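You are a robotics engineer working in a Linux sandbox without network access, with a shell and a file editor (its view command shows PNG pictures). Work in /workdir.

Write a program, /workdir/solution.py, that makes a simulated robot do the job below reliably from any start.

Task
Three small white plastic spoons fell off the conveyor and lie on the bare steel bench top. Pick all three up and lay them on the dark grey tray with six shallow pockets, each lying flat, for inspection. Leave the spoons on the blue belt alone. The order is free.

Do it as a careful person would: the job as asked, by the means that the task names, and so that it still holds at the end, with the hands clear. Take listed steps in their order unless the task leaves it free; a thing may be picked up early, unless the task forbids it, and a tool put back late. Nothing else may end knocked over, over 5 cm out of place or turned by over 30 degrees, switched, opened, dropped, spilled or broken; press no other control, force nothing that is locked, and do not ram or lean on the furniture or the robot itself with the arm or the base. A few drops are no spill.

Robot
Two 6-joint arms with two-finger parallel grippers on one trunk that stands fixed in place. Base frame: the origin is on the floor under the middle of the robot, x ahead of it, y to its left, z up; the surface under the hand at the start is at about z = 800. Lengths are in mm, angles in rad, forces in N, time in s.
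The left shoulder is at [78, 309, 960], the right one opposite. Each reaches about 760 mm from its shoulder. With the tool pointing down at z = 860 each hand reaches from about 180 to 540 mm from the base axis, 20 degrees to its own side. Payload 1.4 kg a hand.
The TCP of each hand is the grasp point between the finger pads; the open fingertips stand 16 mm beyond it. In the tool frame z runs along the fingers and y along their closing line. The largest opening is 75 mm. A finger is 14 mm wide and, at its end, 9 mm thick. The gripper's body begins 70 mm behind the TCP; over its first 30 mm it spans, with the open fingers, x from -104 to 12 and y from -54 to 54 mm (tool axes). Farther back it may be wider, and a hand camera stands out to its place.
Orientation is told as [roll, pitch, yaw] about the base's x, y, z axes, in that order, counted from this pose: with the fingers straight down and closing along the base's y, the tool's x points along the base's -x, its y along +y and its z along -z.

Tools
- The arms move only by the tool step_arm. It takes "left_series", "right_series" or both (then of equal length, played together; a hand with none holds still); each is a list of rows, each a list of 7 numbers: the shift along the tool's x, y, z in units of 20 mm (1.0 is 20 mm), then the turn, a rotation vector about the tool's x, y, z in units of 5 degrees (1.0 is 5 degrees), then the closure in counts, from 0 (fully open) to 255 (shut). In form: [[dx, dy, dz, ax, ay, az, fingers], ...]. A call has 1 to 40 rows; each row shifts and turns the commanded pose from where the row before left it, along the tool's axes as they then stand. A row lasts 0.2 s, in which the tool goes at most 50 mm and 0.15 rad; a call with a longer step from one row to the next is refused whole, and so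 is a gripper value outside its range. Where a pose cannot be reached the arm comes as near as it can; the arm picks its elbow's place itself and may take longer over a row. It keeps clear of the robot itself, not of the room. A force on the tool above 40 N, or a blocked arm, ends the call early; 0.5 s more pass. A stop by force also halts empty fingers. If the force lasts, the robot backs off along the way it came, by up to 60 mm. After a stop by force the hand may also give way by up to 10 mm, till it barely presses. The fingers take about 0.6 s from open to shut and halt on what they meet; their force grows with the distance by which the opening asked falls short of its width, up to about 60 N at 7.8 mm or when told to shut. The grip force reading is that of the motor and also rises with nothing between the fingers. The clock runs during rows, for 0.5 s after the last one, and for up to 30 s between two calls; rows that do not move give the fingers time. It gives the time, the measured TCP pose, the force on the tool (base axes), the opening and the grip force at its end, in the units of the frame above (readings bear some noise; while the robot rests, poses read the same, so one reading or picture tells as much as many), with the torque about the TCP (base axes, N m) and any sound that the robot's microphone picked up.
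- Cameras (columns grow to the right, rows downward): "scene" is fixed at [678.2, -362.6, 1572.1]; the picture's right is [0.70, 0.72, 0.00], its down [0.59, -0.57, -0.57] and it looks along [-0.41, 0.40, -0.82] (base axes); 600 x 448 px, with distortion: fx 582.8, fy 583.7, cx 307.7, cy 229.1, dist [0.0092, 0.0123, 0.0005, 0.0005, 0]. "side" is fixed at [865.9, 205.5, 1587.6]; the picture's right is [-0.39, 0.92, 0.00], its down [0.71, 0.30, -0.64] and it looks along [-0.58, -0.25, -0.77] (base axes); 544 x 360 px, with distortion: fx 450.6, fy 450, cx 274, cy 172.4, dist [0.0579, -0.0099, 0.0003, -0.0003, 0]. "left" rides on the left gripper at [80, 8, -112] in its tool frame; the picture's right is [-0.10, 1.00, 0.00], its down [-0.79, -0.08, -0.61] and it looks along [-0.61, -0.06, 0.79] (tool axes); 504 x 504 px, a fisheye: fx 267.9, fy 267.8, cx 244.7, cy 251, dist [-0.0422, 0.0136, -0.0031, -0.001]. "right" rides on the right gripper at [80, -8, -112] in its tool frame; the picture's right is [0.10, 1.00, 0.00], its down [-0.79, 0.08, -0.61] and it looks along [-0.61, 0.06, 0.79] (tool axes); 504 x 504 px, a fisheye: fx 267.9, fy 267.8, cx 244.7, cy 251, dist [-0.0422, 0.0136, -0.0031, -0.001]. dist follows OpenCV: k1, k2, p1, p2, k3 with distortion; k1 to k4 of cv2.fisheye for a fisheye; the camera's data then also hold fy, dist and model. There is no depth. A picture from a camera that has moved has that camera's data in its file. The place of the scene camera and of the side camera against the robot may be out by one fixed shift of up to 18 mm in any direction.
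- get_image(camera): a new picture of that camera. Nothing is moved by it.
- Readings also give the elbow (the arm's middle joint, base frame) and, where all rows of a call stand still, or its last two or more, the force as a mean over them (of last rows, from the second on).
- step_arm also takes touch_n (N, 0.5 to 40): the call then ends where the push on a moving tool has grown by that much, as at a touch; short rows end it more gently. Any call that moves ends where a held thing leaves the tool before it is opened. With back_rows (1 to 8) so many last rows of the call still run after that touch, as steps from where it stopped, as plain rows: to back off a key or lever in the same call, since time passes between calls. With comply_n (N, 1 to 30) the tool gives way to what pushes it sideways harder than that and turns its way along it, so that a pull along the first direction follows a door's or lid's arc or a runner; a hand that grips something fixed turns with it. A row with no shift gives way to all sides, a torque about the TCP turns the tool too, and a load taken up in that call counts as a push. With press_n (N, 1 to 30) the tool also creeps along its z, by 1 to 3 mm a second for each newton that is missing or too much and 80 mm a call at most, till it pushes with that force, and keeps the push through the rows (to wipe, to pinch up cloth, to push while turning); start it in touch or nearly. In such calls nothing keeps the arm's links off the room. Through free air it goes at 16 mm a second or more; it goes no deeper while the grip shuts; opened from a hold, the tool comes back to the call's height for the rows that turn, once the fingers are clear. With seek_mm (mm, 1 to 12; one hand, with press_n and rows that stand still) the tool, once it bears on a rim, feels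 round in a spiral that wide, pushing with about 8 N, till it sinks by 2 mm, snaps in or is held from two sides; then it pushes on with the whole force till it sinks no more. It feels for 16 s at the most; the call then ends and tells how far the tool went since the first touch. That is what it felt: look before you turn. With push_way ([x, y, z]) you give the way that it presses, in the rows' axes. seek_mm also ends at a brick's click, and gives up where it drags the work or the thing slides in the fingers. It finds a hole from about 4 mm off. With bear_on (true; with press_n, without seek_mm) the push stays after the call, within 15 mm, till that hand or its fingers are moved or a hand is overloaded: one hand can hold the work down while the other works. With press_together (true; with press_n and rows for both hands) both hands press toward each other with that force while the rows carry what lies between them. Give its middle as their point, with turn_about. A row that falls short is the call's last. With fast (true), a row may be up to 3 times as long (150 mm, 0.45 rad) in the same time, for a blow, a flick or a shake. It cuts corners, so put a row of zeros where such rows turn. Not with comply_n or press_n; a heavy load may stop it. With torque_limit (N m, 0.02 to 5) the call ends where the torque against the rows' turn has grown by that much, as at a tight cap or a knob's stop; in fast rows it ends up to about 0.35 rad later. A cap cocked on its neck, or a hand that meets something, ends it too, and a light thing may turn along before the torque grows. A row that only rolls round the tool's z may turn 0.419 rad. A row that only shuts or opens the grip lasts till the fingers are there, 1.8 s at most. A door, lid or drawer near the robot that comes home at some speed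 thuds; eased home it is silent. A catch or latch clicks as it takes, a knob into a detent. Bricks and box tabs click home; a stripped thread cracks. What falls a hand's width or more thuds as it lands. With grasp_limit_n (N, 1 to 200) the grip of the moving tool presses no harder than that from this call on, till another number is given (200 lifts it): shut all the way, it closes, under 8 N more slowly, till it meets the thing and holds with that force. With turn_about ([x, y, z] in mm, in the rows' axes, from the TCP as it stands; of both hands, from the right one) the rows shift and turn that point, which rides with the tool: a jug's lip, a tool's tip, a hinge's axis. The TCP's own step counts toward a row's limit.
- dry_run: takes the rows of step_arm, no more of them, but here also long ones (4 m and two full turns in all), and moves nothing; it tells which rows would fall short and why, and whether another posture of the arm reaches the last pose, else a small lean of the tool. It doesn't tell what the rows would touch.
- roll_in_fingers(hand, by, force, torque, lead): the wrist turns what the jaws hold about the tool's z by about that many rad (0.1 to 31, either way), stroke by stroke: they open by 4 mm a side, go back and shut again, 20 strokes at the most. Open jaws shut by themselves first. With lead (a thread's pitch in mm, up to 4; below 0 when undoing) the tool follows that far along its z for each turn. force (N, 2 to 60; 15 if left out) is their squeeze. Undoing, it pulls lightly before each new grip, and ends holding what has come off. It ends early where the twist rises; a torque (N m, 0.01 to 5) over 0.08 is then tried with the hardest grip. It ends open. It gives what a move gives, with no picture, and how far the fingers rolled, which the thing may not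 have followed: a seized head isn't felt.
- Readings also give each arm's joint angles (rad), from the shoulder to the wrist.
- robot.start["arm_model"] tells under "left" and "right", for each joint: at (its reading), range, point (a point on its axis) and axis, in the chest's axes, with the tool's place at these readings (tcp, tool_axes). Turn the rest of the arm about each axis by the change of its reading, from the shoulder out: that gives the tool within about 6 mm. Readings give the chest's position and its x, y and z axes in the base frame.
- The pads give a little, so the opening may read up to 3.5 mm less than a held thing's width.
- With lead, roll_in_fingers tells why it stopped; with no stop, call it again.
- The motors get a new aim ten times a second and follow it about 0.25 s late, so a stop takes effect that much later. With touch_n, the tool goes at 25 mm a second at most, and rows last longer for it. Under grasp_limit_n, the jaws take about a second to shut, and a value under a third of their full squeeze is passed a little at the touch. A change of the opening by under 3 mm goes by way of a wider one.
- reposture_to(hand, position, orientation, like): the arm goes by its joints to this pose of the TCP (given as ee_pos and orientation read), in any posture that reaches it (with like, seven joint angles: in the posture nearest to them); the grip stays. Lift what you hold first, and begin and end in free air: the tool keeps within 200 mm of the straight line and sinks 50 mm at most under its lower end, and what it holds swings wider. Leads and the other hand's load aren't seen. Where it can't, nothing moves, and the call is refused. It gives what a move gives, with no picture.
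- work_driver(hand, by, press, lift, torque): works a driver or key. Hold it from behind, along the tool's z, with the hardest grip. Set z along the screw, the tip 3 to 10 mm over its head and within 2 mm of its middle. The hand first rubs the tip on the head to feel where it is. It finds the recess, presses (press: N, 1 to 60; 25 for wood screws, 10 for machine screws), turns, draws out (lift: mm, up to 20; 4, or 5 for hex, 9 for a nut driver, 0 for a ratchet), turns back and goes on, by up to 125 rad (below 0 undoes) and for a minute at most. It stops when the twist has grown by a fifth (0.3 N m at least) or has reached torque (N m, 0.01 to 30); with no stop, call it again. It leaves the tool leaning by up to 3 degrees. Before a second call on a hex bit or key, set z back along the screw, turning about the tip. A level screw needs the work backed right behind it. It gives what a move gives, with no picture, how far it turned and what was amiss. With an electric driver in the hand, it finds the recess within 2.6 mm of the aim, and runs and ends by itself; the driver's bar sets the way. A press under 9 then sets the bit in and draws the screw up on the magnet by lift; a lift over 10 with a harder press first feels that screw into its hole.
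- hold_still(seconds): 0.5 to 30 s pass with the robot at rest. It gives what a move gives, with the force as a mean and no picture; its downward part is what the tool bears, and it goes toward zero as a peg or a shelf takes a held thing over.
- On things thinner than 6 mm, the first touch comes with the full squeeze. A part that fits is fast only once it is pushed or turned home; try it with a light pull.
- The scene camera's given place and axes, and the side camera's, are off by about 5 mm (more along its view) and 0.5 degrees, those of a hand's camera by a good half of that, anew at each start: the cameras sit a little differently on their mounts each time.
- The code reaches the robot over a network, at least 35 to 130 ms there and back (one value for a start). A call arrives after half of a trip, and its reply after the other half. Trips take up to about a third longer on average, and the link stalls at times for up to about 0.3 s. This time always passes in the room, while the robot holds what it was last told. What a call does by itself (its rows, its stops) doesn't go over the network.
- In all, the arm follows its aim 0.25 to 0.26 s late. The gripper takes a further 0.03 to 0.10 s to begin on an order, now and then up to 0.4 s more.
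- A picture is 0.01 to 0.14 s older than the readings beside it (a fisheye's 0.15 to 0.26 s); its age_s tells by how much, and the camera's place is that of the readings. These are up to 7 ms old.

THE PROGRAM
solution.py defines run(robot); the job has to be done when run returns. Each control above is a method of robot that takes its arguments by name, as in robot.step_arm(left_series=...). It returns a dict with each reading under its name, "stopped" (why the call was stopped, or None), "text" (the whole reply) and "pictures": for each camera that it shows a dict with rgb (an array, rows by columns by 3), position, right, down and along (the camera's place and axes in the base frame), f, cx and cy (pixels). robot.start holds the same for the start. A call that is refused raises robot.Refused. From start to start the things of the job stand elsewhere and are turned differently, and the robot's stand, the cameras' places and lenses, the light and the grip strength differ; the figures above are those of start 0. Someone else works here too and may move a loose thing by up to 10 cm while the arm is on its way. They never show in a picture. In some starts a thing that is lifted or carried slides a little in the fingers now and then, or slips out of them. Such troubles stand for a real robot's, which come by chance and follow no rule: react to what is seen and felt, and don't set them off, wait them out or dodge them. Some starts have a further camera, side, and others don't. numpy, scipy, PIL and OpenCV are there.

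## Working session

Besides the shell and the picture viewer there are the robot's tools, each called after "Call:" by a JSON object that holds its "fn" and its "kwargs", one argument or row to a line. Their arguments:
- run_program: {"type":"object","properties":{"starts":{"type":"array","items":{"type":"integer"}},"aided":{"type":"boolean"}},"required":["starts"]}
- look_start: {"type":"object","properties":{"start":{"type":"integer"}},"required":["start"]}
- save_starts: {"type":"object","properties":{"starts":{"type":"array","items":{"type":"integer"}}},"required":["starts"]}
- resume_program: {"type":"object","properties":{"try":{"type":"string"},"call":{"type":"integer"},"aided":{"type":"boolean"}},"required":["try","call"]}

Start 0 reads:
clock: 0.0
left_ee_pos: [286.0, 434.0, 965.7]
left_orientation: [0.007, -0.001, 0.006]
left_ft_force: [0.4, 0.2, 0.4]
left_ft_torque: [-0.01, 0.0, 0.03]
left_grip_width: 75.0
left_grasp_force: 0.1
left_joint angles: [-0.459, 0.11, 0.0, 1.766, 1.262, 1.576, -0.454]
left_elbow: [102.8, 324.4, 1219.9]
right_ee_pos: [340.5, -196.8, 967.1]
right_orientation: [0.007, 0.005, 0.002]
right_ft_force: [-0.9, -0.5, 0.6]
right_ft_torque: [0.0, 0.0, 0.02]
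right_grip_width: 74.9
right_grasp_force: 0.0
right_joint angles: [0.305, 0.265, 0.0, 1.576, 1.304, 1.564, 0.304]
right_elbow: [149.4, -275.8, 1216.7]
chest position: [-0.0, 0.0, 960.1]
chest axes: [[1.0, -0.0002, 0.0], [0.0002, 1.0, 0.0], [0.0, 0.0, 1.0]]
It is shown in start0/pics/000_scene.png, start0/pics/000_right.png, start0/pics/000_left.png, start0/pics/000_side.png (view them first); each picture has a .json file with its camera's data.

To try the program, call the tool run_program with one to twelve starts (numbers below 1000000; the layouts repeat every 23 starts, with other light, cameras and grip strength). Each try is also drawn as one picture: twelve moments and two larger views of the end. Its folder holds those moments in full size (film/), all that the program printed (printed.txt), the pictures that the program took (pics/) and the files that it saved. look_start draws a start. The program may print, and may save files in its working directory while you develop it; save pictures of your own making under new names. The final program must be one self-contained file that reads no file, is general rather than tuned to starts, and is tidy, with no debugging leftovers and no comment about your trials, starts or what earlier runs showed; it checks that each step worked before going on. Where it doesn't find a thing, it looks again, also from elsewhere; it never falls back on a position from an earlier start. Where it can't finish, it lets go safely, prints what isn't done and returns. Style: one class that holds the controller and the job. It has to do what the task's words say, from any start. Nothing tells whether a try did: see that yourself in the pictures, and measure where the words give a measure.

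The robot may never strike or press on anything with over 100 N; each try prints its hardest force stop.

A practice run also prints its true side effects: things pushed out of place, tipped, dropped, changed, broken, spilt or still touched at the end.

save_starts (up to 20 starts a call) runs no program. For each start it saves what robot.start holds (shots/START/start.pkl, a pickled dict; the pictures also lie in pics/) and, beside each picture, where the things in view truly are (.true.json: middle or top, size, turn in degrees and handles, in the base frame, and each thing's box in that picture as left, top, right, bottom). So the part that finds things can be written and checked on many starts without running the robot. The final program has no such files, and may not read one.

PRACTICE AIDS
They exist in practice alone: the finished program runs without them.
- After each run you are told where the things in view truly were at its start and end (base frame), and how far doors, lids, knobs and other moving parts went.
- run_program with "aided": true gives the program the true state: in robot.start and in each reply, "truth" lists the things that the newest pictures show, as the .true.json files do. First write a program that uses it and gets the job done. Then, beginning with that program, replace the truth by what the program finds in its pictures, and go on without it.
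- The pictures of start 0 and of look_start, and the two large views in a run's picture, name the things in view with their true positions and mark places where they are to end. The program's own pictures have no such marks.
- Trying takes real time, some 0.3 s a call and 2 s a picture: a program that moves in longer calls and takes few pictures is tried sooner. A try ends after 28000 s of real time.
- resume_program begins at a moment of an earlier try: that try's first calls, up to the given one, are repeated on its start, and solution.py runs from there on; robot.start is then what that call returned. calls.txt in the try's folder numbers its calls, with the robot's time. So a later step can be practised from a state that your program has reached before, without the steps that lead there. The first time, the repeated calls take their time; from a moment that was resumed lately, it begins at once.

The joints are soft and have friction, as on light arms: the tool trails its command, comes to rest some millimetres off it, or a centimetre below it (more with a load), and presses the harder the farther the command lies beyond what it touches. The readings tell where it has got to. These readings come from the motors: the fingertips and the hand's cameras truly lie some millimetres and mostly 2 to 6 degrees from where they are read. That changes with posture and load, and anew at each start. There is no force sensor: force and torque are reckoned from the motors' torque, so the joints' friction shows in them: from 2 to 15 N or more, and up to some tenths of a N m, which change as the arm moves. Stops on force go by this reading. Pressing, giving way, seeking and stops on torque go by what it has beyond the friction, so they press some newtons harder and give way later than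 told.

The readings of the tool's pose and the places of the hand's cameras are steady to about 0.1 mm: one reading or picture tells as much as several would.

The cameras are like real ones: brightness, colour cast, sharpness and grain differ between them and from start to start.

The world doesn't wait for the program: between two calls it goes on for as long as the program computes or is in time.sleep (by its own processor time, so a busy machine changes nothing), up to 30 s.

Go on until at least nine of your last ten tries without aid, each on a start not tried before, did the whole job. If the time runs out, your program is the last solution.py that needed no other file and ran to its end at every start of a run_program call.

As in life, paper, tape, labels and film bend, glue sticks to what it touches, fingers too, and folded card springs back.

```bash
cd /workdir; ls -laR . | head -50; cat start0/pics/*.json; nproc; python3 -V
```

```text
.:
total 16
drwxr-xr-x  4 agent agent 4096 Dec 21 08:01 .
drwxr-xr-x 22 root  root  4096 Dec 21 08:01 ..
drwxr-xr-x  2 agent agent 4096 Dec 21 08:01 pics
drwxr-xr-x  3 agent agent 4096 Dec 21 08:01 start0

./pics:
total 8
drwxr-xr-x 2 agent agent 4096 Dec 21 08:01 .
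drwxr-xr-x 4 agent agent 4096 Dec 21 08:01 ..

./start0:
total 12
drwxr-xr-x 3 agent agent 4096 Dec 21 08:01 .
drwxr-xr-x 4 agent agent 4096 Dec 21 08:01 ..
drwxr-xr-x 2 agent agent 4096 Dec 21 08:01 pics

./start0/pics:
total 1248
drwxr-xr-x 2 agent agent   4096 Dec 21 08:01 .
drwxr-xr-x 3 agent agent   4096 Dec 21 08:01 ..
-rw-r--r-- 1 agent agent    274 Jan  1  1970 000_left.json
-rw-r--r-- 1 agent agent 318715 Jan  1  1970 000_left.png
-rw-r--r-- 1 agent agent    274 Jan  1  1970 000_right.json
-rw-r--r-- 1 agent agent 315905 Jan  1  1970 000_right.png
-rw-r--r-- 1 agent agent    273 Jan  1  1970 000_scene.json
-rw-r--r-- 1 agent agent 358875 Jan  1  1970 000_scene.png
-rw-r--r-- 1 agent agent    273 Jan  1  1970 000_side.json
-rw-r--r-- 1 agent agent 253119 Jan  1  1970 000_side.png
{"position": [205.8, 440.9, 1077.1], "right": [0.0915, 0.9958, 0.0064], "down": [0.7865, -0.0761, 0.6129], "along": [0.6108, -0.0511, -0.7901], "f": 267.9, "cx": 244.7, "cy": 251.0, "fy": 267.8, "dist": [-0.0422, 0.0136, -0.0031, -0.001], "model": "fisheye", "age_s": 0.197}{"position": [260.2, -204.8, 1079.1], "right": [-0.1009, 0.9949, 0.0054], "down": [0.7894, 0.0768, 0.6091], "along": [0.6056, 0.0657, -0.7931], "f": 267.9, "cx": 244.7, "cy": 251.0, "fy": 267.8, "dist": [-0.0422, 0.0136, -0.0031, -0.001], "model": "fisheye", "age_s": 0.213}{"position": [678.2, -362.6, 1572.1], "right": [0.6982, 0.7159, 0.0], "down": [0.5877, -0.5731, -0.5711], "along": [-0.4088, 0.3987, -0.8209], "f": 582.8, "cx": 307.7, "cy": 229.1, "fy": 583.7, "dist": [0.0092, 0.0123, 0.0005, 0.0005, 0], "model": "radial", "age_s": 0.039}{"position": [865.9, 205.5, 1587.6], "right": [-0.3888, 0.9213, 0.0], "down": [0.7117, 0.3004, -0.635], "along": [-0.585, -0.2469, -0.7725], "f": 450.6, "cx": 274.0, "cy": 172.4, "fy":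 450.0, "dist": [0.0579, -0.0099, 0.0003, -0.0003, 0], "model": "radial", "age_s": 0.018}2
Python 3.13.15
```

View /workdir/start0/pics/000_scene.png

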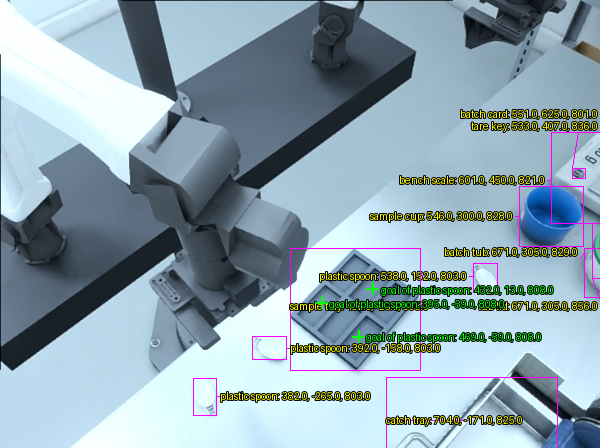

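View /workdir/start0/pics/000_right.png

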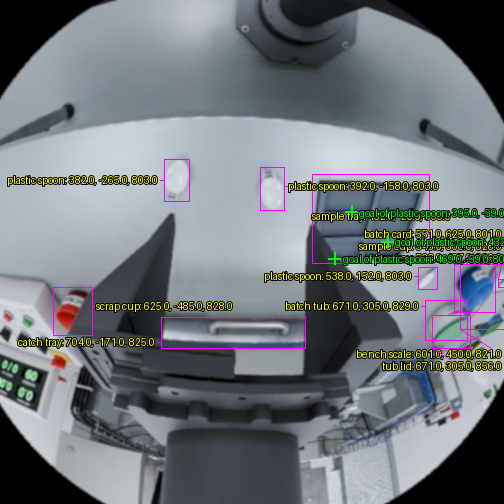

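View /workdir/start0/pics/000_left.png

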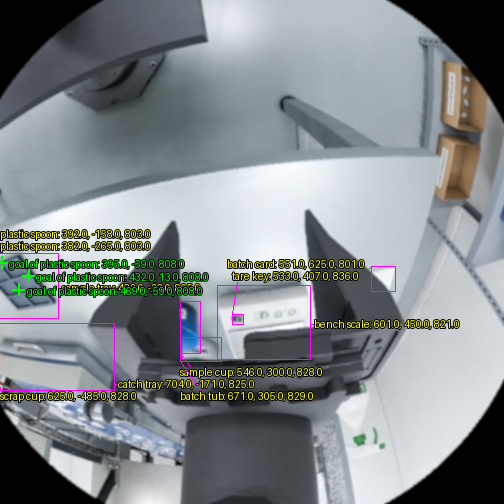

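View /workdir/start0/pics/000_side.png

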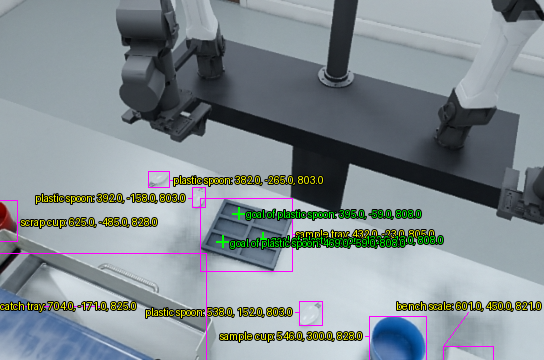

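Call:
{"fn": "save_starts", "kwargs": {
  "starts": [0,1,2,3,4,5,6,7,8,9,10,11,12,13,14,15,16,17,18,19]
}}

```text
shots/0: start.pkl, pics/000_scene.true.json, pics/000_right.true.json, pics/000_left.true.json, pics/000_side.true.json
shots/1: start.pkl, pics/000_scene.true.json, pics/000_right.true.json, pics/000_left.true.json, pics/000_side.true.json
shots/2: start.pkl, pics/000_scene.true.json, pics/000_right.true.json, pics/000_left.true.json, pics/000_side.true.json
shots/3: start.pkl, pics/000_scene.true.json, pics/000_right.true.json, pics/000_left.true.json, pics/000_side.true.json
shots/4: start.pkl, pics/000_scene.true.json, pics/000_right.true.json, pics/000_left.true.json, pics/000_side.true.json
shots/5: start.pkl, pics/000_scene.true.json, pics/000_right.true.json, pics/000_left.true.json, pics/000_side.true.json
shots/6: start.pkl, pics/000_scene.true.json, pics/000_right.true.json, pics/000_left.true.json, pics/000_side.true.json
shots/7: start.pkl, pics/000_scene.true.json, pics/000_right.true.json, pics/000_left.true.json, pics/000_side.true.json
shots/8: start.pkl, pics/000_scene.true.json, pics/000_right.true.json, pics/000_left.true.json, pics/000_side.true.json
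shots/9: start.pkl, pics/000_scene.true.json, pics/000_right.true.json, pics/000_left.true.json, pics/000_side.true.json
shots/10: start.pkl, pics/000_scene.true.json, pics/000_right.true.json, pics/000_left.true.json, pics/000_side.true.json
shots/11: start.pkl, pics/000_scene.true.json, pics/000_right.true.json, pics/000_left.true.json, pics/000_side.true.json
shots/12: start.pkl, pics/000_scene.true.json, pics/000_right.true.json, pics/000_left.true.json, pics/000_side.true.json
shots/13: start.pkl, pics/000_scene.true.json, pics/000_right.true.json, pics/000_left.true.json, pics/000_side.true.json
shots/14: start.pkl, pics/000_scene.true.json, pics/000_right.true.json, pics/000_left.true.json, pics/000_side.true.json
shots/15: start.pkl, pics/000_scene.true.json, pics/000_right.true.json, pics/000_left.true.json, pics/000_side.true.json
shots/16: start.pkl, pics/000_scene.true.json, pics/000_right.true.json, pics/000_left.true.json, pics/000_side.true.json
shots/17: start.pkl, pics/000_scene.true.json, pics/000_right.true.json, pics/000_left.true.json, pics/000_side.true.json
shots/18: start.pkl, pics/000_scene.true.json, pics/000_right.true.json, pics/000_left.true.json, pics/000_side.true.json
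shots/19: start.pkl, pics/000_scene.true.json, pics/000_right.true.json, pics/000_left.true.json, pics/000_side.true.json
```

```bash
cd /workdir; ls -R shots/0; for f in shots/0/pics/*.true.json; do echo $f; cat $f; echo; done; python3 -c "
import pickle,numpy as np
d=pickle.load(open('shots/0/start.pkl','rb'))
def show(d,p=''):
    for k,v in d.items():
        if isinstance(v,dict): print(p+k+':'); show(v,p+'  ')
        elif isinstance(v,np.ndarray) and v.size>20: print(p+k,v.shape,v.dtype)
        else: print(p+k,repr(v))
show(d)
"
```

```text
shots/0:
pics
start.pkl

shots/0/pics:
000_left.json
000_left.png
000_left.true.json
000_right.json
000_right.png
000_right.true.json
000_scene.json
000_scene.png
000_scene.true.json
000_side.json
000_side.png
000_side.true.json
shots/0/pics/000_left.true.json
{"time_s": 0.0, "things": [{"name": "plastic spoon", "centre": [538.0, 152.0, 803.0], "size": [52.0, 26.0, 6.0], "yaw": -21.0, "tilt": 0, "foot_top_z": [800.0, 806.0]}, {"name": "sample tray", "centre": [432.0, -23.0, 805.0], "size": [152.0, 124.0, 11.0], "yaw": -85.0, "tilt": 0, "foot_top_z": [800.0, 811.0], "box": [-16, 253, 58, 318]}, {"name": "plastic spoon", "centre": [382.0, -265.0, 803.0], "size": [52.0, 26.0, 6.0], "yaw": 163.0, "tilt": 0, "foot_top_z": [800.0, 806.0], "box": [-43, 270, -33, 285]}, {"name": "plastic spoon", "centre": [392.0, -158.0, 803.0], "size": [52.0, 26.0, 6.0], "yaw": 15.0, "tilt": 0, "foot_top_z": [800.0, 806.0], "box": [-28, 266, -14, 285]}, {"name": "tare key", "centre": [533.0, 407.0, 836.0], "handles": [[533.0, 407.0, 837.0]], "moves": "slides", "axis": [0.0, 0.0, -1.0], "now": -0.0, "shut_open": [0.0, 2.0], "box": [232, 314, 243, 324]}, {"name": "sample cup", "centre": [546.0, 300.0, 828.0], "size": [84.0, 82.0, 55.0], "yaw": -90.0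, "tilt": 0, "foot_top_z": [800.0, 855.0], "box": [180, 301, 200, 353]}, {"name": "bench scale", "centre": [601.0, 450.0, 821.0], "size": [140.0, 190.0, 42.0], "yaw": -90.0, "tilt": 0, "foot_top_z": [800.0, 842.0], "box": [217, 285, 310, 359]}, {"name": "batch card", "centre": [551.0, 625.0, 801.0], "size": [127.0, 76.0, 2.0], "yaw": -86.0, "tilt": 0, "foot_top_z": [800.0, 802.0], "box": [371, 266, 395, 291]}, {"name": "catch tray", "centre": [704.0, -171.0, 825.0], "size": [370.0, 201.0, 50.0], "yaw": -90.0, "tilt": 0, "foot_top_z": [800.0, 850.0], "handles": [[612.0, -171.0, 834.0]], "box": [-7, 323, 114, 390]}, {"name": "tub lid", "centre": [671.0, 305.0, 856.0], "size": [106.0, 106.0, 10.0], "yaw": -90.0, "tilt": 0, "foot_top_z": [851.0, 861.0]}, {"name": "scrap cup", "centre": [625.0, -485.0, 828.0], "size": [84.0, 82.0, 55.0], "yaw": -90.0, "tilt": 0, "foot_top_z": [800.0, 855.0], "box": [-34, 321, -5, 358]}, {"name": "batch tub", "centre": [671.0, 305.0, 829.0], "size": [98.0, 98.0, 57.0], "yaw": -90.0, "tilt": 0, "foot_top_z": [800.0, 857.0], "box": [180, 337, 221, 361]}]}
shots/0/pics/000_right.true.json
{"time_s": 0.0, "things": [{"name": "plastic spoon", "centre": [538.0, 152.0, 803.0], "size": [52.0, 26.0, 6.0], "yaw": -21.0, "tilt": 0, "foot_top_z": [800.0, 806.0], "box": [418, 267, 437, 289]}, {"name": "sample tray", "centre": [432.0, -23.0, 805.0], "size": [152.0, 124.0, 11.0], "yaw": -85.0, "tilt": 0, "foot_top_z": [800.0, 811.0], "box": [312, 174, 429, 263]}, {"name": "plastic spoon", "centre": [382.0, -265.0, 803.0], "size": [52.0, 26.0, 6.0], "yaw": 163.0, "tilt": 0, "foot_top_z": [800.0, 806.0], "box": [164, 159, 189, 201]}, {"name": "plastic spoon", "centre": [392.0, -158.0, 803.0], "size": [52.0, 26.0, 6.0], "yaw": 15.0, "tilt": 0, "foot_top_z": [800.0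, 806.0], "box": [260, 167, 284, 210]}, {"name": "tare key", "centre": [533.0, 407.0, 836.0], "handles": [[533.0, 407.0, 837.0]], "moves": "slides", "axis": [0.0, 0.0, -1.0], "now": -0.0, "shut_open": [0.0, 2.0], "box": [498, 279, 504, 287]}, {"name": "sample cup", "centre": [546.0, 300.0, 828.0], "size": [84.0, 82.0, 55.0], "yaw": -90.0, "tilt": 0, "foot_top_z": [800.0, 855.0], "box": [454, 264, 495, 312]}, {"name": "bench scale", "centre": [601.0, 450.0, 821.0], "size": [140.0, 190.0, 42.0], "yaw": -90.0, "tilt": 0, "foot_top_z": [800.0, 842.0], "box": [460, 264, 523, 329]}, {"name": "batch card", "centre": [551.0, 625.0, 801.0], "size": [127.0, 76.0, 2.0], "yaw": -86.0, "tilt": 0, "foot_top_z": [800.0, 802.0], "box": [515, 264, 536, 285]}, {"name": "catch tray", "centre": [704.0, -171.0, 825.0], "size": [370.0, 201.0, 50.0], "yaw": -90.0, "tilt": 0, "foot_top_z": [800.0, 850.0], "handles": [[612.0, -171.0, 834.0]], "box": [161, 317, 305, 348]}, {"name": "tub lid", "centre": [671.0, 305.0, 856.0], "size": [106.0, 106.0, 10.0], "yaw": -90.0, "tilt": 0, "foot_top_z": [851.0, 861.0], "box": [432, 315, 470, 348]}, {"name": "scrap cup", "centre": [625.0, -485.0, 828.0], "size": [84.0, 82.0, 55.0], "yaw": -90.0, "tilt": 0, "foot_top_z": [800.0, 855.0], "box": [53, 287, 92, 335]}, {"name": "batch tub", "centre": [671.0, 305.0, 829.0], "size": [98.0, 98.0, 57.0], "yaw": -90.0, "tilt": 0, "foot_top_z": [800.0, 857.0], "box": [425, 300, 467, 340]}]}
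shots/0/pics/000_scene.true.json
{"time_s": 0.0, "things": [{"name": "plastic spoon", "centre": [538.0, 152.0, 803.0], "size": [52.0, 26.0, 6.0], "yaw": -21.0, "tilt": 0, "foot_top_z": [800.0, 806.0], "box": [473, 263, 497, 292]}, {"name": "sample tray", "centre": [432.0, -23.0, 805.0], "size": [152.0, 124.0, 11.0], "yaw": -85.0, "tilt": 0, "foot_top_z": [800.0, 811.0], "box": [290, 248, 420, 370]}, {"name": "plastic spoon", "centre": [382.0, -265.0, 803.0], "size": [52.0, 26.0, 6.0], "yaw": 163.0, "tilt": 0, "foot_top_z": [800.0, 806.0], "box": [193, 378, 216, 415]}, {"name": "plastic spoon", "centre": [392.0, -158.0, 803.0], "size": [52.0, 26.0, 6.0], "yaw": 15.0, "tilt": 0, "foot_top_z": [800.0, 806.0], "box": [252, 336, 286, 359]}, {"name": "tare key", "centre": [533.0, 407.0, 836.0], "handles": [[533.0, 407.0, 837.0]], "moves": "slides", "axis": [0.0, 0.0, -1.0], "now": -0.0, "shut_open": [0.0, 2.0], "box": [572, 168, 585, 178]}, {"name": "sample cup", "centre": [546.0, 300.0, 828.0], "size": [84.0, 82.0, 55.0], "yaw": -90.0, "tilt": 0, "foot_top_z": [800.0, 855.0], "box": [519, 186, 583, 246]}, {"name": "bench scale", "centre": [601.0, 450.0, 821.0], "size": [140.0, 190.0, 42.0], "yaw": -90.0, "tilt": 0, "foot_top_z": [800.0, 842.0], "box": [551, 132, 616, 223]}, {"name": "batch card", "centre": [551.0, 625.0, 801.0], "size": [127.0, 76.0, 2.0], "yaw": -86.0, "tilt": 0, "foot_top_z": [800.0, 802.0], "box": [608, 127, 616, 139]}, {"name": "catch tray", "centre": [704.0, -171.0, 825.0], "size": [370.0, 201.0, 50.0], "yaw": -90.0, "tilt": 0, "foot_top_z": [800.0, 850.0], "handles": [[612.0, -171.0, 834.0]], "box": [386, 377, 557, 459]}, {"name": "tub lid", "centre": [671.0, 305.0, 856.0], "size": [106.0, 106.0, 10.0], "yaw": -90.0, "tilt": 0, "foot_top_z": [851.0, 861.0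], "box": [592, 223, 616, 278]}, {"name": "scrap cup", "centre": [625.0, -485.0, 828.0], "size": [84.0, 82.0, 55.0], "yaw": -90.0, "tilt": 0, "foot_top_z": [800.0, 855.0]}, {"name": "batch tub", "centre": [671.0, 305.0, 829.0], "size": [98.0, 98.0, 57.0], "yaw": -90.0, "tilt": 0, "foot_top_z": [800.0, 857.0], "box": [584, 248, 616, 297]}]}
shots/0/pics/000_side.true.json
{"time_s": 0.0, "things": [{"name": "plastic spoon", "centre": [538.0, 152.0, 803.0], "size": [52.0, 26.0, 6.0], "yaw": -21.0, "tilt": 0, "foot_top_z": [800.0, 806.0], "box": [299, 301, 322, 325]}, {"name": "sample tray", "centre": [432.0, -23.0, 805.0], "size": [152.0, 124.0, 11.0], "yaw": -85.0, "tilt": 0, "foot_top_z": [800.0, 811.0], "box": [200, 198, 292, 271]}, {"name": "plastic spoon", "centre": [382.0, -265.0, 803.0], "size": [52.0, 26.0, 6.0], "yaw": 163.0, "tilt": 0, "foot_top_z": [800.0, 806.0], "box": [148, 171, 169, 187]}, {"name": "plastic spoon", "centre": [392.0, -158.0, 803.0], "size": [52.0, 26.0, 6.0], "yaw": 15.0, "tilt": 0, "foot_top_z": [800.0, 806.0], "box": [192, 187, 205, 207]}, {"name": "tare key", "centre": [533.0, 407.0, 836.0], "handles": [[533.0, 407.0, 837.0]], "moves": "slides", "axis": [0.0, 0.0, -1.0], "now": -0.0, "shut_open": [0.0, 2.0]}, {"name": "sample cup", "centre": [546.0, 300.0, 828.0], "size": [84.0, 82.0, 55.0], "yaw": -90.0, "tilt": 0, "foot_top_z": [800.0, 855.0], "box": [369, 316, 426, 362]}, {"name": "bench scale", "centre": [601.0, 450.0, 821.0], "size": [140.0, 190.0, 42.0], "yaw": -90.0, "tilt": 0, "foot_top_z": [800.0, 842.0], "box": [443, 346, 493, 363]}, {"name": "batch card", "centre": [551.0, 625.0, 801.0], "size": [127.0, 76.0, 2.0], "yaw": -86.0, "tilt": 0, "foot_top_z": [800.0, 802.0]}, {"name": "catch tray", "centre": [704.0, -171.0, 825.0], "size":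 [370.0, 201.0, 50.0], "yaw": -90.0, "tilt": 0, "foot_top_z": [800.0, 850.0], "handles": [[612.0, -171.0, 834.0]], "box": [-2, 253, 206, 364]}, {"name": "tub lid", "centre": [671.0, 305.0, 856.0], "size": [106.0, 106.0, 10.0], "yaw": -90.0, "tilt": 0, "foot_top_z": [851.0, 861.0]}, {"name": "scrap cup", "centre": [625.0, -485.0, 828.0], "size": [84.0, 82.0, 55.0], "yaw": -90.0, "tilt": 0, "foot_top_z": [800.0, 855.0], "box": [-16, 200, 17, 241]}, {"name": "batch tub", "centre": [671.0, 305.0, 829.0], "size": [98.0, 98.0, 57.0], "yaw": -90.0, "tilt": 0, "foot_top_z": [800.0, 857.0]}]}
stopped None
text 'clock: 0.0\nleft_ee_pos: [286.0, 434.0, 965.7]\nleft_orientation: [0.007, -0.001, 0.006]\nleft_ft_force: [0.4, 0.2, 0.4]\nleft_ft_torque: [-0.01, 0.0, 0.03]\nleft_grip_width: 75.0\nleft_grasp_force: 0.1\nleft_joint angles: [-0.459, 0.11, 0.0, 1.766, 1.262, 1.576, -0.454]\nleft_elbow: [102.8, 324.4, 1219.9]\nright_ee_pos: [340.5, -196.8, 967.1]\nright_orientation: [0.007, 0.005, 0.002]\nright_ft_force: [-0.9, -0.5, 0.6]\nright_ft_torque: [0.0, 0.0, 0.02]\nright_grip_width: 74.9\nright_grasp_force: 0.0\nright_joint angles: [0.305, 0.265, 0.0, 1.576, 1.304, 1.564, 0.304]\nright_elbow: [149.4, -275.8, 1216.7]\nchest position: [-0.0, 0.0, 960.1]\nchest axes: [[1.0, -0.0002, 0.0], [0.0002, 1.0, 0.0], [0.0, 0.0, 1.0]]'
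clock 0.0
left_ee_pos [286.0, 434.0, 965.7]
left_orientation [0.007, -0.001, 0.006]
left_ft_force [0.4, 0.2, 0.4]
left_ft_torque [-0.01, 0.0, 0.03]
left_grip_width 75.0
left_grasp_force 0.1
left_joint angles [-0.459, 0.11, 0.0, 1.766, 1.262, 1.576, -0.454]
left_elbow [102.8, 324.4, 1219.9]
right_ee_pos [340.5, -196.8, 967.1]
right_orientation [0.007, 0.005, 0.002]
right_ft_force [-0.9, -0.5, 0.6]
right_ft_torque [0.0, 0.0, 0.02]
right_grip_width 74.9
right_grasp_force 0.0
right_joint angles [0.305, 0.265, 0.0, 1.576, 1.304, 1.564, 0.304]
right_elbow [149.4, -275.8, 1216.7]
chest position [-0.0, 0.0, 960.1]
chest axes [[1.0, -0.0002, 0.0], [0.0002, 1.0, 0.0], [0.0, 0.0, 1.0]]
pictures:
  scene:
    position array([ 678.2, -362.6, 1572.1])
    right array([0.6982, 0.7159, 0.    ])
    down array([ 0.5877, -0.5731, -0.5711])
    along array([-0.4088,  0.3987, -0.8209])
    f 582.8
    cx 307.7
    cy 229.1
    fy 583.7
    dist array([0.0092, 0.0123, 0.0005, 0.0005, 0.    ])
    model 'radial'
    age_s 0.039
    rgb (448, 600, 3) uint8
  right:
    position array([ 260.2, -204.8, 1079.1])
    right array([-0.1009,  0.9949,  0.0054])
    down array([0.7894, 0.0768, 0.6091])
    along array([ 0.6056,  0.0657, -0.7931])
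    f 267.9
    cx 244.7
    cy 251.0
    fy 267.8
    dist array([-0.0422,  0.0136, -0.0031, -0.001 ])
    model 'fisheye'
    age_s 0.213
    rgb (504, 504, 3) uint8
  left:
    position array([ 205.8,  440.9, 1077.1])
    right array([0.0915, 0.9958, 0.0064])
    down array([ 0.7865, -0.0761,  0.6129])
    along array([ 0.6108, -0.0511, -0.7901])
    f 267.9
    cx 244.7
    cy 251.0
    fy 267.8
    dist array([-0.0422,  0.0136, -0.0031, -0.001 ])
    model 'fisheye'
    age_s 0.197
    rgb (504, 504, 3) uint8
  side:
    position array([ 865.9,  205.5, 1587.6])
    right array([-0.3888,  0.9213,  0.    ])
    down array([ 0.7117,  0.3004, -0.635 ])
    along array([-0.585 , -0.2469, -0.7725])
    f 450.6
    cx 274.0
    cy 172.4
    fy 450.0
    dist array([ 0.0579, -0.0099,  0.0003, -0.0003,  0.    ])
    model 'radial'
    age_s 0.018
    rgb (360, 544, 3) uint8
arm_model:
  left:
    at [-0.4585, 0.10943, 0.0, 1.76715, 1.261, 1.5769, -0.45396]
    range [[-2.58309, 3.01942], [-1.53589, 2.05949], [0.0, 0.0], [0.03491, 3.05433], [-1.53589, 1.53589], [0.03491, 3.10669], [-2.05949, 2.05949]]
    point [[60.0, 300.0, -40.9], [77.9, 308.8, 0.0], [77.9, 308.8, 0.0], [103.8, 321.6, 262.4], [329.5, 433.0, 245.9], [365.2, 450.6, 172.1], [329.8, 433.4, 136.6]]
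    axis [[0.0, 0.0, -1.0], [-0.4427, 0.8967, 0.0], [0.0, 0.0, 0.0], [-0.4427, 0.8967, 0.0], [-0.4427, 0.8967, 0.0], [0.8967, 0.4427, 0.004], [-0.0009, -0.0072, 1.0]]
    slides [False, False, False, False, False, False, False]
    tcp [285.9, 434.2, 5.6]
    tool_axes [[-1.0, -0.0046, -0.001], [-0.0046, 1.0, 0.0072], [0.0009, 0.0072, -1.0]]
  right:
    at [0.30473, 0.26512, 0.0, 1.57551, 1.30359, 1.56347, 0.30299]
    range [[-2.58309, 3.01942], [-1.53589, 2.05949], [0.0, 0.0], [0.03491, 3.05433], [-1.53589, 1.53589], [0.03491, 3.10669], [-2.05949, 2.05949]]
    point [[60.0, -300.0, -40.9], [79.1, -294.0, 0.0], [79.1, -294.0, 0.0], [145.1, -273.2, 254.8], [385.6, -197.5, 247.3], [423.1, -185.8, 173.2], [385.2, -197.4, 138.0]]
    axis [[0.0, 0.0, 1.0], [-0.3001, 0.9539, 0.0], [0.0, 0.0, 0.0], [-0.3001, 0.9539, 0.0], [-0.3001, 0.9539, 0.0], [-0.9539, -0.3001, 0.0027], [-0.0047, 0.0062, -1.0]]
    slides [False, False, False, False, False, False, False]
    tcp [340.6, -196.7, 7.2]
    tool_axes [[-1.0, -0.0018, 0.0047], [-0.0018, 1.0, 0.0062], [-0.0047, 0.0062, -1.0]]
```

Call:
{"fn": "save_starts", "kwargs": {
  "starts": [20,21,22]
}}

```text
shots/20: start.pkl, pics/000_scene.true.json, pics/000_right.true.json, pics/000_left.true.json, pics/000_side.true.json
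shots/21: start.pkl, pics/000_scene.true.json, pics/000_right.true.json, pics/000_left.true.json, pics/000_side.true.json
shots/22: start.pkl, pics/000_scene.true.json, pics/000_right.true.json, pics/000_left.true.json, pics/000_side.true.json
```

```bash
cd /workdir; cat > lib0.py <<'E'
import pickle,json,glob,numpy as np,cv2
def load(s): return pickle.load(open(f'shots/{s}/start.pkl','rb'))
def truth(s):
    out={}
    for f in glob.glob(f'shots/{s}/pics/*.true.json'):
        for t in json.load(open(f))['things']:
            out[(t['name'],tuple(t['centre']))]=t
    return list(out.values())
E
python3 -c "
from lib0 import *
for s in range(23):
    d=load(s); T=truth(s)
    print(s,list(d['pictures']),d['left_ee_pos'],d['right_ee_pos'],d['chest position'], d['pictures']['scene']['position'],d['pictures']['scene']['rgb'].shape)
    for t in sorted(T,key=lambda t:t['name']):
        if 'size' in t: print('    ',t['name'],t['centre'],t['size'],t['yaw'],t['tilt'])
" > layouts.txt; grep -E '^[0-9]|spoon|sample tray' layouts.txt; cut -c1-18 layouts.txt | grep -v '^[0-9]' | sed 's/\[.*//' | sort | uniq -c
```

```text
0 ['scene', 'right', 'left', 'side'] [286.0, 434.0, 965.7] [340.5, -196.8, 967.1] [-0.0, 0.0, 960.1] [ 678.2 -362.6 1572.1] (448, 600, 3)
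     plastic spoon [538.0, 152.0, 803.0] [52.0, 26.0, 6.0] -21.0 0
     plastic spoon [382.0, -265.0, 803.0] [52.0, 26.0, 6.0] 163.0 0
     plastic spoon [392.0, -158.0, 803.0] [52.0, 26.0, 6.0] 15.0 0
     sample tray [432.0, -23.0, 805.0] [152.0, 124.0, 11.0] -85.0 0
1 ['scene', 'right', 'left', 'side'] [321.8, 86.0, 968.6] [303.9, -135.6, 967.7] [-0.0, -0.0, 959.9] [ 646.  -355.8 1485.3] (448, 600, 3)
     plastic spoon [303.0, 42.0, 803.0] [52.0, 26.0, 6.0] -76.0 0
     plastic spoon [402.0, -186.0, 803.0] [52.0, 26.0, 6.0] 151.0 0
     plastic spoon [294.0, -184.0, 803.0] [52.0, 26.0, 6.0] 162.0 0
     sample tray [457.0, 80.0, 805.0] [152.0, 124.0, 11.0] 174.0 0
2 ['scene', 'right', 'left', 'side'] [305.0, 132.4, 1005.6] [245.1, -115.4, 1022.6] [0.0, 0.0, 960.2] [ 476.2  580.4 1316.7] (448, 600, 3)
     plastic spoon [426.0, 174.0, 803.0] [52.0, 26.0, 6.0] -16.0 0
     plastic spoon [466.0, -157.0, 803.0] [52.0, 26.0, 6.0] -73.0 0
     plastic spoon [342.0, -206.0, 803.0] [52.0, 26.0, 6.0] -46.0 0
     sample tray [404.0, 67.0, 805.0] [152.0, 124.0, 11.0] 170.0 0
3 ['scene', 'right', 'left', 'side'] [273.2, 5.4, 968.7] [331.2, -298.7, 966.9] [0.0, -0.0, 960.0] [  82.  -693.6 1369.7] (448, 600, 3)
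     plastic spoon [272.0, 61.0, 803.0] [52.0, 26.0, 6.0] -67.0 0
     plastic spoon [333.0, -265.0, 803.0] [52.0, 26.0, 6.0] -106.0 0
     plastic spoon [262.0, -317.0, 803.0] [52.0, 26.0, 6.0] 1.0 0
     sample tray [331.0, -84.0, 805.0] [152.0, 124.0, 11.0] -173.0 0
     scorched spoon [614.0, -506.0, 807.0] [52.0, 26.0, 6.0] 86.0 0
4 ['scene', 'right', 'left', 'side'] [272.1, -9.3, 969.6] [314.5, -301.2, 967.1] [0.0, -0.1, 960.1] [ 703.9 -333.5 1483.1] (448, 600, 3)
     plastic spoon [244.0, 74.0, 803.0] [52.0, 26.0, 6.0] 175.0 0
     plastic spoon [392.0, -174.0, 803.0] [52.0, 26.0, 6.0] 179.0 0
     plastic spoon [353.0, -318.0, 803.0] [52.0, 26.0, 6.0] 174.0 0
     plastic spoon [717.0, -159.0, 903.0] [52.0, 26.0, 6.0] -125.0 180
     sample tray [275.0, -75.0, 805.0] [152.0, 124.0, 11.0] 179.0 0
     scorched spoon [614.0, -506.0, 807.0] [52.0, 26.0, 6.0] 86.0 0
5 ['scene', 'right', 'left', 'side'] [246.8, 481.7, 965.8] [314.1, -110.8, 990.1] [0.0, 0.0, 960.1] [ 969.1  268.  1377.3] (448, 600, 3)
     plastic spoon [470.0, 235.0, 803.0] [52.0, 26.0, 6.0] 178.0 0
     plastic spoon [301.0, 5.0, 803.0] [52.0, 26.0, 6.0] 135.0 0
     plastic spoon [428.0, -97.0, 803.0] [52.0, 26.0, 6.0] 40.0 0
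     sample tray [431.0, 44.0, 805.0] [152.0, 124.0, 11.0] 177.0 0
6 ['scene', 'right', 'left', 'side'] [266.6, 455.5, 996.2] [311.0, -132.2, 971.1] [0.1, -0.1, 959.9] [ 683.4  641.8 1462.5] (448, 600, 3)
     plastic spoon [382.0, 164.0, 803.0] [52.0, 26.0, 6.0] -175.0 0
     plastic spoon [493.0, -77.0, 803.0] [52.0, 26.0, 6.0] -93.0 0
     plastic spoon [421.0, -160.0, 803.0] [52.0, 26.0, 6.0] 141.0 0
     sample tray [305.0, 14.0, 805.0] [152.0, 124.0, 11.0] 89.0 0
7 ['scene', 'right', 'left', 'side'] [269.5, 47.3, 968.1] [297.3, -147.5, 1005.2] [0.1, -0.2, 959.9] [ 910.4   66.8 1440.4] (448, 600, 3)
     plastic spoon [383.0, 197.0, 803.0] [52.0, 26.0, 6.0] -5.0 0
     plastic spoon [481.0, -236.0, 803.0] [52.0, 26.0, 6.0] -109.0 0
     plastic spoon [279.0, -71.0, 803.0] [52.0, 26.0, 6.0] -65.0 0
     sample tray [416.0, -67.0, 805.0] [152.0, 124.0, 11.0] -13.0 0
8 ['scene', 'right', 'left', 'side'] [270.3, 455.1, 965.9] [303.4, -137.7, 967.9] [0.1, -0.0, 960.1] [ 617.7  638.3 1472. ] (448, 600, 3)
     plastic spoon [414.0, 90.0, 803.0] [52.0, 26.0, 6.0] -123.0 0
     plastic spoon [470.0, -67.0, 803.0] [52.0, 26.0, 6.0] 92.0 0
     plastic spoon [341.0, -268.0, 803.0] [52.0, 26.0, 6.0] 109.0 0
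     plastic spoon [717.0, -109.0, 903.0] [52.0, 26.0, 6.0] -125.0 180
     sample tray [269.0, 64.0, 805.0] [152.0, 124.0, 11.0] 77.0 0
9 ['scene', 'right', 'left', 'side'] [273.5, 18.4, 969.0] [324.5, -224.4, 967.9] [0.0, -0.0, 960.0] [ 813.1 -285.8 1502.7] (448, 600, 3)
     plastic spoon [400.0, 232.0, 803.0] [52.0, 26.0, 6.0] 168.0 0
     plastic spoon [455.0, -257.0, 803.0] [52.0, 26.0, 6.0] -62.0 0
     plastic spoon [391.0, -315.0, 803.0] [52.0, 26.0, 6.0] -61.0 0
     sample tray [377.0, -71.0, 805.0] [152.0, 124.0, 11.0] 88.0 0
10 ['scene', 'right', 'left', 'side'] [259.5, 467.7, 1008.3] [318.8, -98.9, 967.8] [0.0, 0.1, 960.0] [ 983.4  -26.1 1361.7] (448, 600, 3)
     plastic spoon [422.0, 236.0, 803.0] [52.0, 26.0, 6.0] 69.0 0
     plastic spoon [358.0, -78.0, 803.0] [52.0, 26.0, 6.0] 90.0 0
     plastic spoon [343.0, -238.0, 803.0] [52.0, 26.0, 6.0] 87.0 0
     sample tray [363.0, 57.0, 805.0] [152.0, 124.0, 11.0] 172.0 0
11 ['scene', 'right', 'left', 'side'] [320.9, 88.7, 968.2] [287.2, -170.8, 1006.4] [0.1, 0.2, 960.0] [ 742.6 -147.2 1525.6] (448, 600, 3)
     plastic spoon [410.0, 226.0, 803.0] [52.0, 26.0, 6.0] -15.0 0
     plastic spoon [321.0, -155.0, 803.0] [52.0, 26.0, 6.0] 22.0 0
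     plastic spoon [322.0, -257.0, 803.0] [52.0, 26.0, 6.0] -73.0 0
     sample tray [398.0, 6.0, 805.0] [152.0, 124.0, 11.0] 116.0 0
12 ['scene', 'right', 'left', 'side'] [267.8, 456.9, 987.2] [339.3, -200.9, 967.6] [-0.1, -0.1, 960.1] [ 917.8 -175.7 1419.4] (448, 600, 3)
     plastic spoon [502.0, 173.0, 803.0] [52.0, 26.0, 6.0] 58.0 0
     plastic spoon [321.0, -105.0, 803.0] [52.0, 26.0, 6.0] 56.0 0
     plastic spoon [378.0, -223.0, 803.0] [52.0, 26.0, 6.0] -161.0 0
     sample tray [373.0, 40.0, 805.0] [152.0, 124.0, 11.0] -2.0 0
     scorched spoon [664.0, -406.0, 807.0] [52.0, 26.0, 6.0] 86.0 0
13 ['scene', 'right', 'left', 'side'] [253.7, 100.9, 1009.3] [316.7, -106.7, 967.8] [-0.1, -0.1, 959.9] [ 905.5  -51.9 1332.7] (448, 600, 3)
     plastic spoon [317.0, 291.0, 803.0] [52.0, 26.0, 6.0] -99.0 0
     plastic spoon [340.0, -209.0, 803.0] [52.0, 26.0, 6.0] 59.0 0
     plastic spoon [285.0, -120.0, 803.0] [52.0, 26.0, 6.0] -132.0 0
     sample tray [342.0, 67.0, 805.0] [152.0, 124.0, 11.0] 157.0 0
14 ['scene', 'right', 'left', 'side'] [275.0, 446.9, 1020.5] [372.0, -196.7, 967.4] [0.1, 0.0, 959.8] [ 931.1  308.4 1455.3] (448, 600, 3)
     plastic spoon [341.0, 210.0, 803.0] [52.0, 26.0, 6.0] -131.0 0
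     plastic spoon [528.0, -102.0, 803.0] [52.0, 26.0, 6.0] 105.0 0
     plastic spoon [387.0, -236.0, 803.0] [52.0, 26.0, 6.0] 12.0 0
     sample tray [381.0, -8.0, 805.0] [152.0, 124.0, 11.0] -33.0 0
15 ['scene', 'right', 'left', 'side'] [322.7, 92.5, 967.2] [306.4, -248.4, 967.5] [0.2, 0.0, 960.2] [1156.  -365.6 1515.8] (448, 600, 3)
     plastic spoon [332.0, 113.0, 803.0] [52.0, 26.0, 6.0] -24.0 0
     plastic spoon [461.0, -191.0, 803.0] [52.0, 26.0, 6.0] -39.0 0
     plastic spoon [337.0, -204.0, 803.0] [52.0, 26.0, 6.0] -159.0 0
     sample tray [357.0, -36.0, 805.0] [152.0, 124.0, 11.0] 135.0 0
     scorched spoon [664.0, -456.0, 807.0] [52.0, 26.0, 6.0] 86.0 0
16 ['scene', 'right', 'left', 'side'] [288.2, 419.6, 964.8] [326.3, -221.3, 1009.1] [0.1, 0.1, 960.1] [1245.6  360.8 1701.6] (448, 600, 3)
     plastic spoon [527.0, 224.0, 803.0] [52.0, 26.0, 6.0] 16.0 0
     plastic spoon [431.0, -288.0, 803.0] [52.0, 26.0, 6.0] -114.0 0
     plastic spoon [338.0, -137.0, 803.0] [52.0, 26.0, 6.0] 134.0 0
     sample tray [503.0, -108.0, 805.0] [152.0, 124.0, 11.0] 6.0 0
17 ['scene', 'right', 'left', 'side'] [271.5, 19.7, 969.0] [293.1, -263.4, 1034.0] [-0.0, -0.1, 960.1] [ 852.   -28.  1841.3] (448, 600, 3)
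     plastic spoon [350.0, 135.0, 803.0] [52.0, 26.0, 6.0] 110.0 0
     plastic spoon [271.0, -306.0, 803.0] [52.0, 26.0, 6.0] 97.0 0
     plastic spoon [287.0, -172.0, 803.0] [52.0, 26.0, 6.0] -98.0 0
     sample tray [323.0, -30.0, 805.0] [152.0, 124.0, 11.0] 73.0 0
18 ['scene', 'right', 'left', 'side'] [273.0, 446.9, 1015.4] [298.5, -148.5, 967.4] [0.2, -0.2, 960.0] [ 741.6 -139.7 1613.6] (448, 600, 3)
     plastic spoon [403.0, 229.0, 803.0] [52.0, 26.0, 6.0] -117.0 0
     plastic spoon [497.0, -137.0, 803.0] [52.0, 26.0, 6.0] -25.0 0
     plastic spoon [360.0, -236.0, 803.0] [52.0, 26.0, 6.0] -114.0 0
     sample tray [387.0, -1.0, 805.0] [152.0, 124.0, 11.0] -10.0 0
19 ['scene', 'right', 'left', 'side'] [258.6, 470.0, 965.5] [311.4, -118.1, 967.5] [0.0, -0.1, 960.1] [ 954.8  266.8 1438.3] (448, 600, 3)
     plastic spoon [425.0, 184.0, 803.0] [52.0, 26.0, 6.0] -87.0 0
     plastic spoon [348.0, -238.0, 803.0] [52.0, 26.0, 6.0] -129.0 0
     plastic spoon [408.0, -53.0, 803.0] [52.0, 26.0, 6.0] 88.0 0
     sample tray [405.0, 70.0, 805.0] [152.0, 124.0, 11.0] -7.0 0
20 ['scene', 'right', 'left', 'side'] [279.2, 439.6, 1012.2] [303.6, -157.4, 1025.9] [0.1, 0.1, 960.0] [1091.   655.3 1668.5] (448, 600, 3)
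     plastic spoon [573.0, 139.0, 803.0] [52.0, 26.0, 6.0] -156.0 0
     plastic spoon [486.0, -189.0, 803.0] [52.0, 26.0, 6.0] -20.0 0
     plastic spoon [364.0, -284.0, 803.0] [52.0, 26.0, 6.0] 148.0 0
     sample tray [386.0, 27.0, 805.0] [152.0, 124.0, 11.0] 179.0 0
21 ['scene', 'right', 'left', 'side'] [295.5, 412.3, 965.8] [331.2, -214.4, 967.4] [-0.0, -0.0, 959.9] [ 956.8  240.  1449.8] (448, 600, 3)
     plastic spoon [361.0, 173.0, 803.0] [52.0, 26.0, 6.0] -115.0 0
     plastic spoon [487.0, -250.0, 803.0] [52.0, 26.0, 6.0] 5.0 0
     plastic spoon [381.0, -271.0, 803.0] [52.0, 26.0, 6.0] 16.0 0
     plastic spoon [767.0, -159.0, 903.0] [52.0, 26.0, 6.0] -125.0 180
     sample tray [348.0, -52.0, 805.0] [152.0, 124.0, 11.0] -92.0 0
22 ['scene', 'right', 'left', 'side'] [287.1, 425.5, 963.5] [338.5, -203.3, 967.9] [0.0, 0.0, 960.1] [ 782.2 -125.  1558.3] (448, 600, 3)
     plastic spoon [466.0, 128.0, 803.0] [52.0, 26.0, 6.0] -168.0 0
     plastic spoon [399.0, -224.0, 803.0] [52.0, 26.0, 6.0] -157.0 0
     plastic spoon [325.0, -260.0, 803.0] [52.0, 26.0, 6.0] 146.0 0
     plastic spoon [717.0, -109.0, 903.0] [52.0, 26.0, 6.0] -125.0 180
     sample tray [295.0, 11.0, 805.0] [152.0, 124.0, 11.0] 141.0 0
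     scorched spoon [614.0, -456.0, 807.0] [52.0, 26.0, 6.0] 86.0 0
     13      batch card 
     12      batch tub 
     13      bench scale 
     23      catch tray 
      4      inspection di
     73      plastic spoon
      2      pre-inked sta
     23      sample cup 
     23      sample tray 
      5      scorched spoo
     18      scrap cup 
     15      tub lid 
```

```bash
cd /workdir; mkdir -p v; python3 -c "
from lib0 import *
for cam in ['scene','right']:
  for k in range(2):
    ims=[cv2.resize(load(s)['pictures'][cam]['rgb'],(500,400 if cam=='scene' else 500),interpolation=cv2.INTER_AREA) for s in range(k*12,min(23,k*12+12))]
    while len(ims)<12: ims.append(ims[0]*0)
    m=np.vstack([np.hstack(ims[i*4:i*4+4]) for i in range(3)])
    cv2.imwrite(f'v/{cam}{k}.png',m[...,::-1])
"
```

```text
(no output)
```

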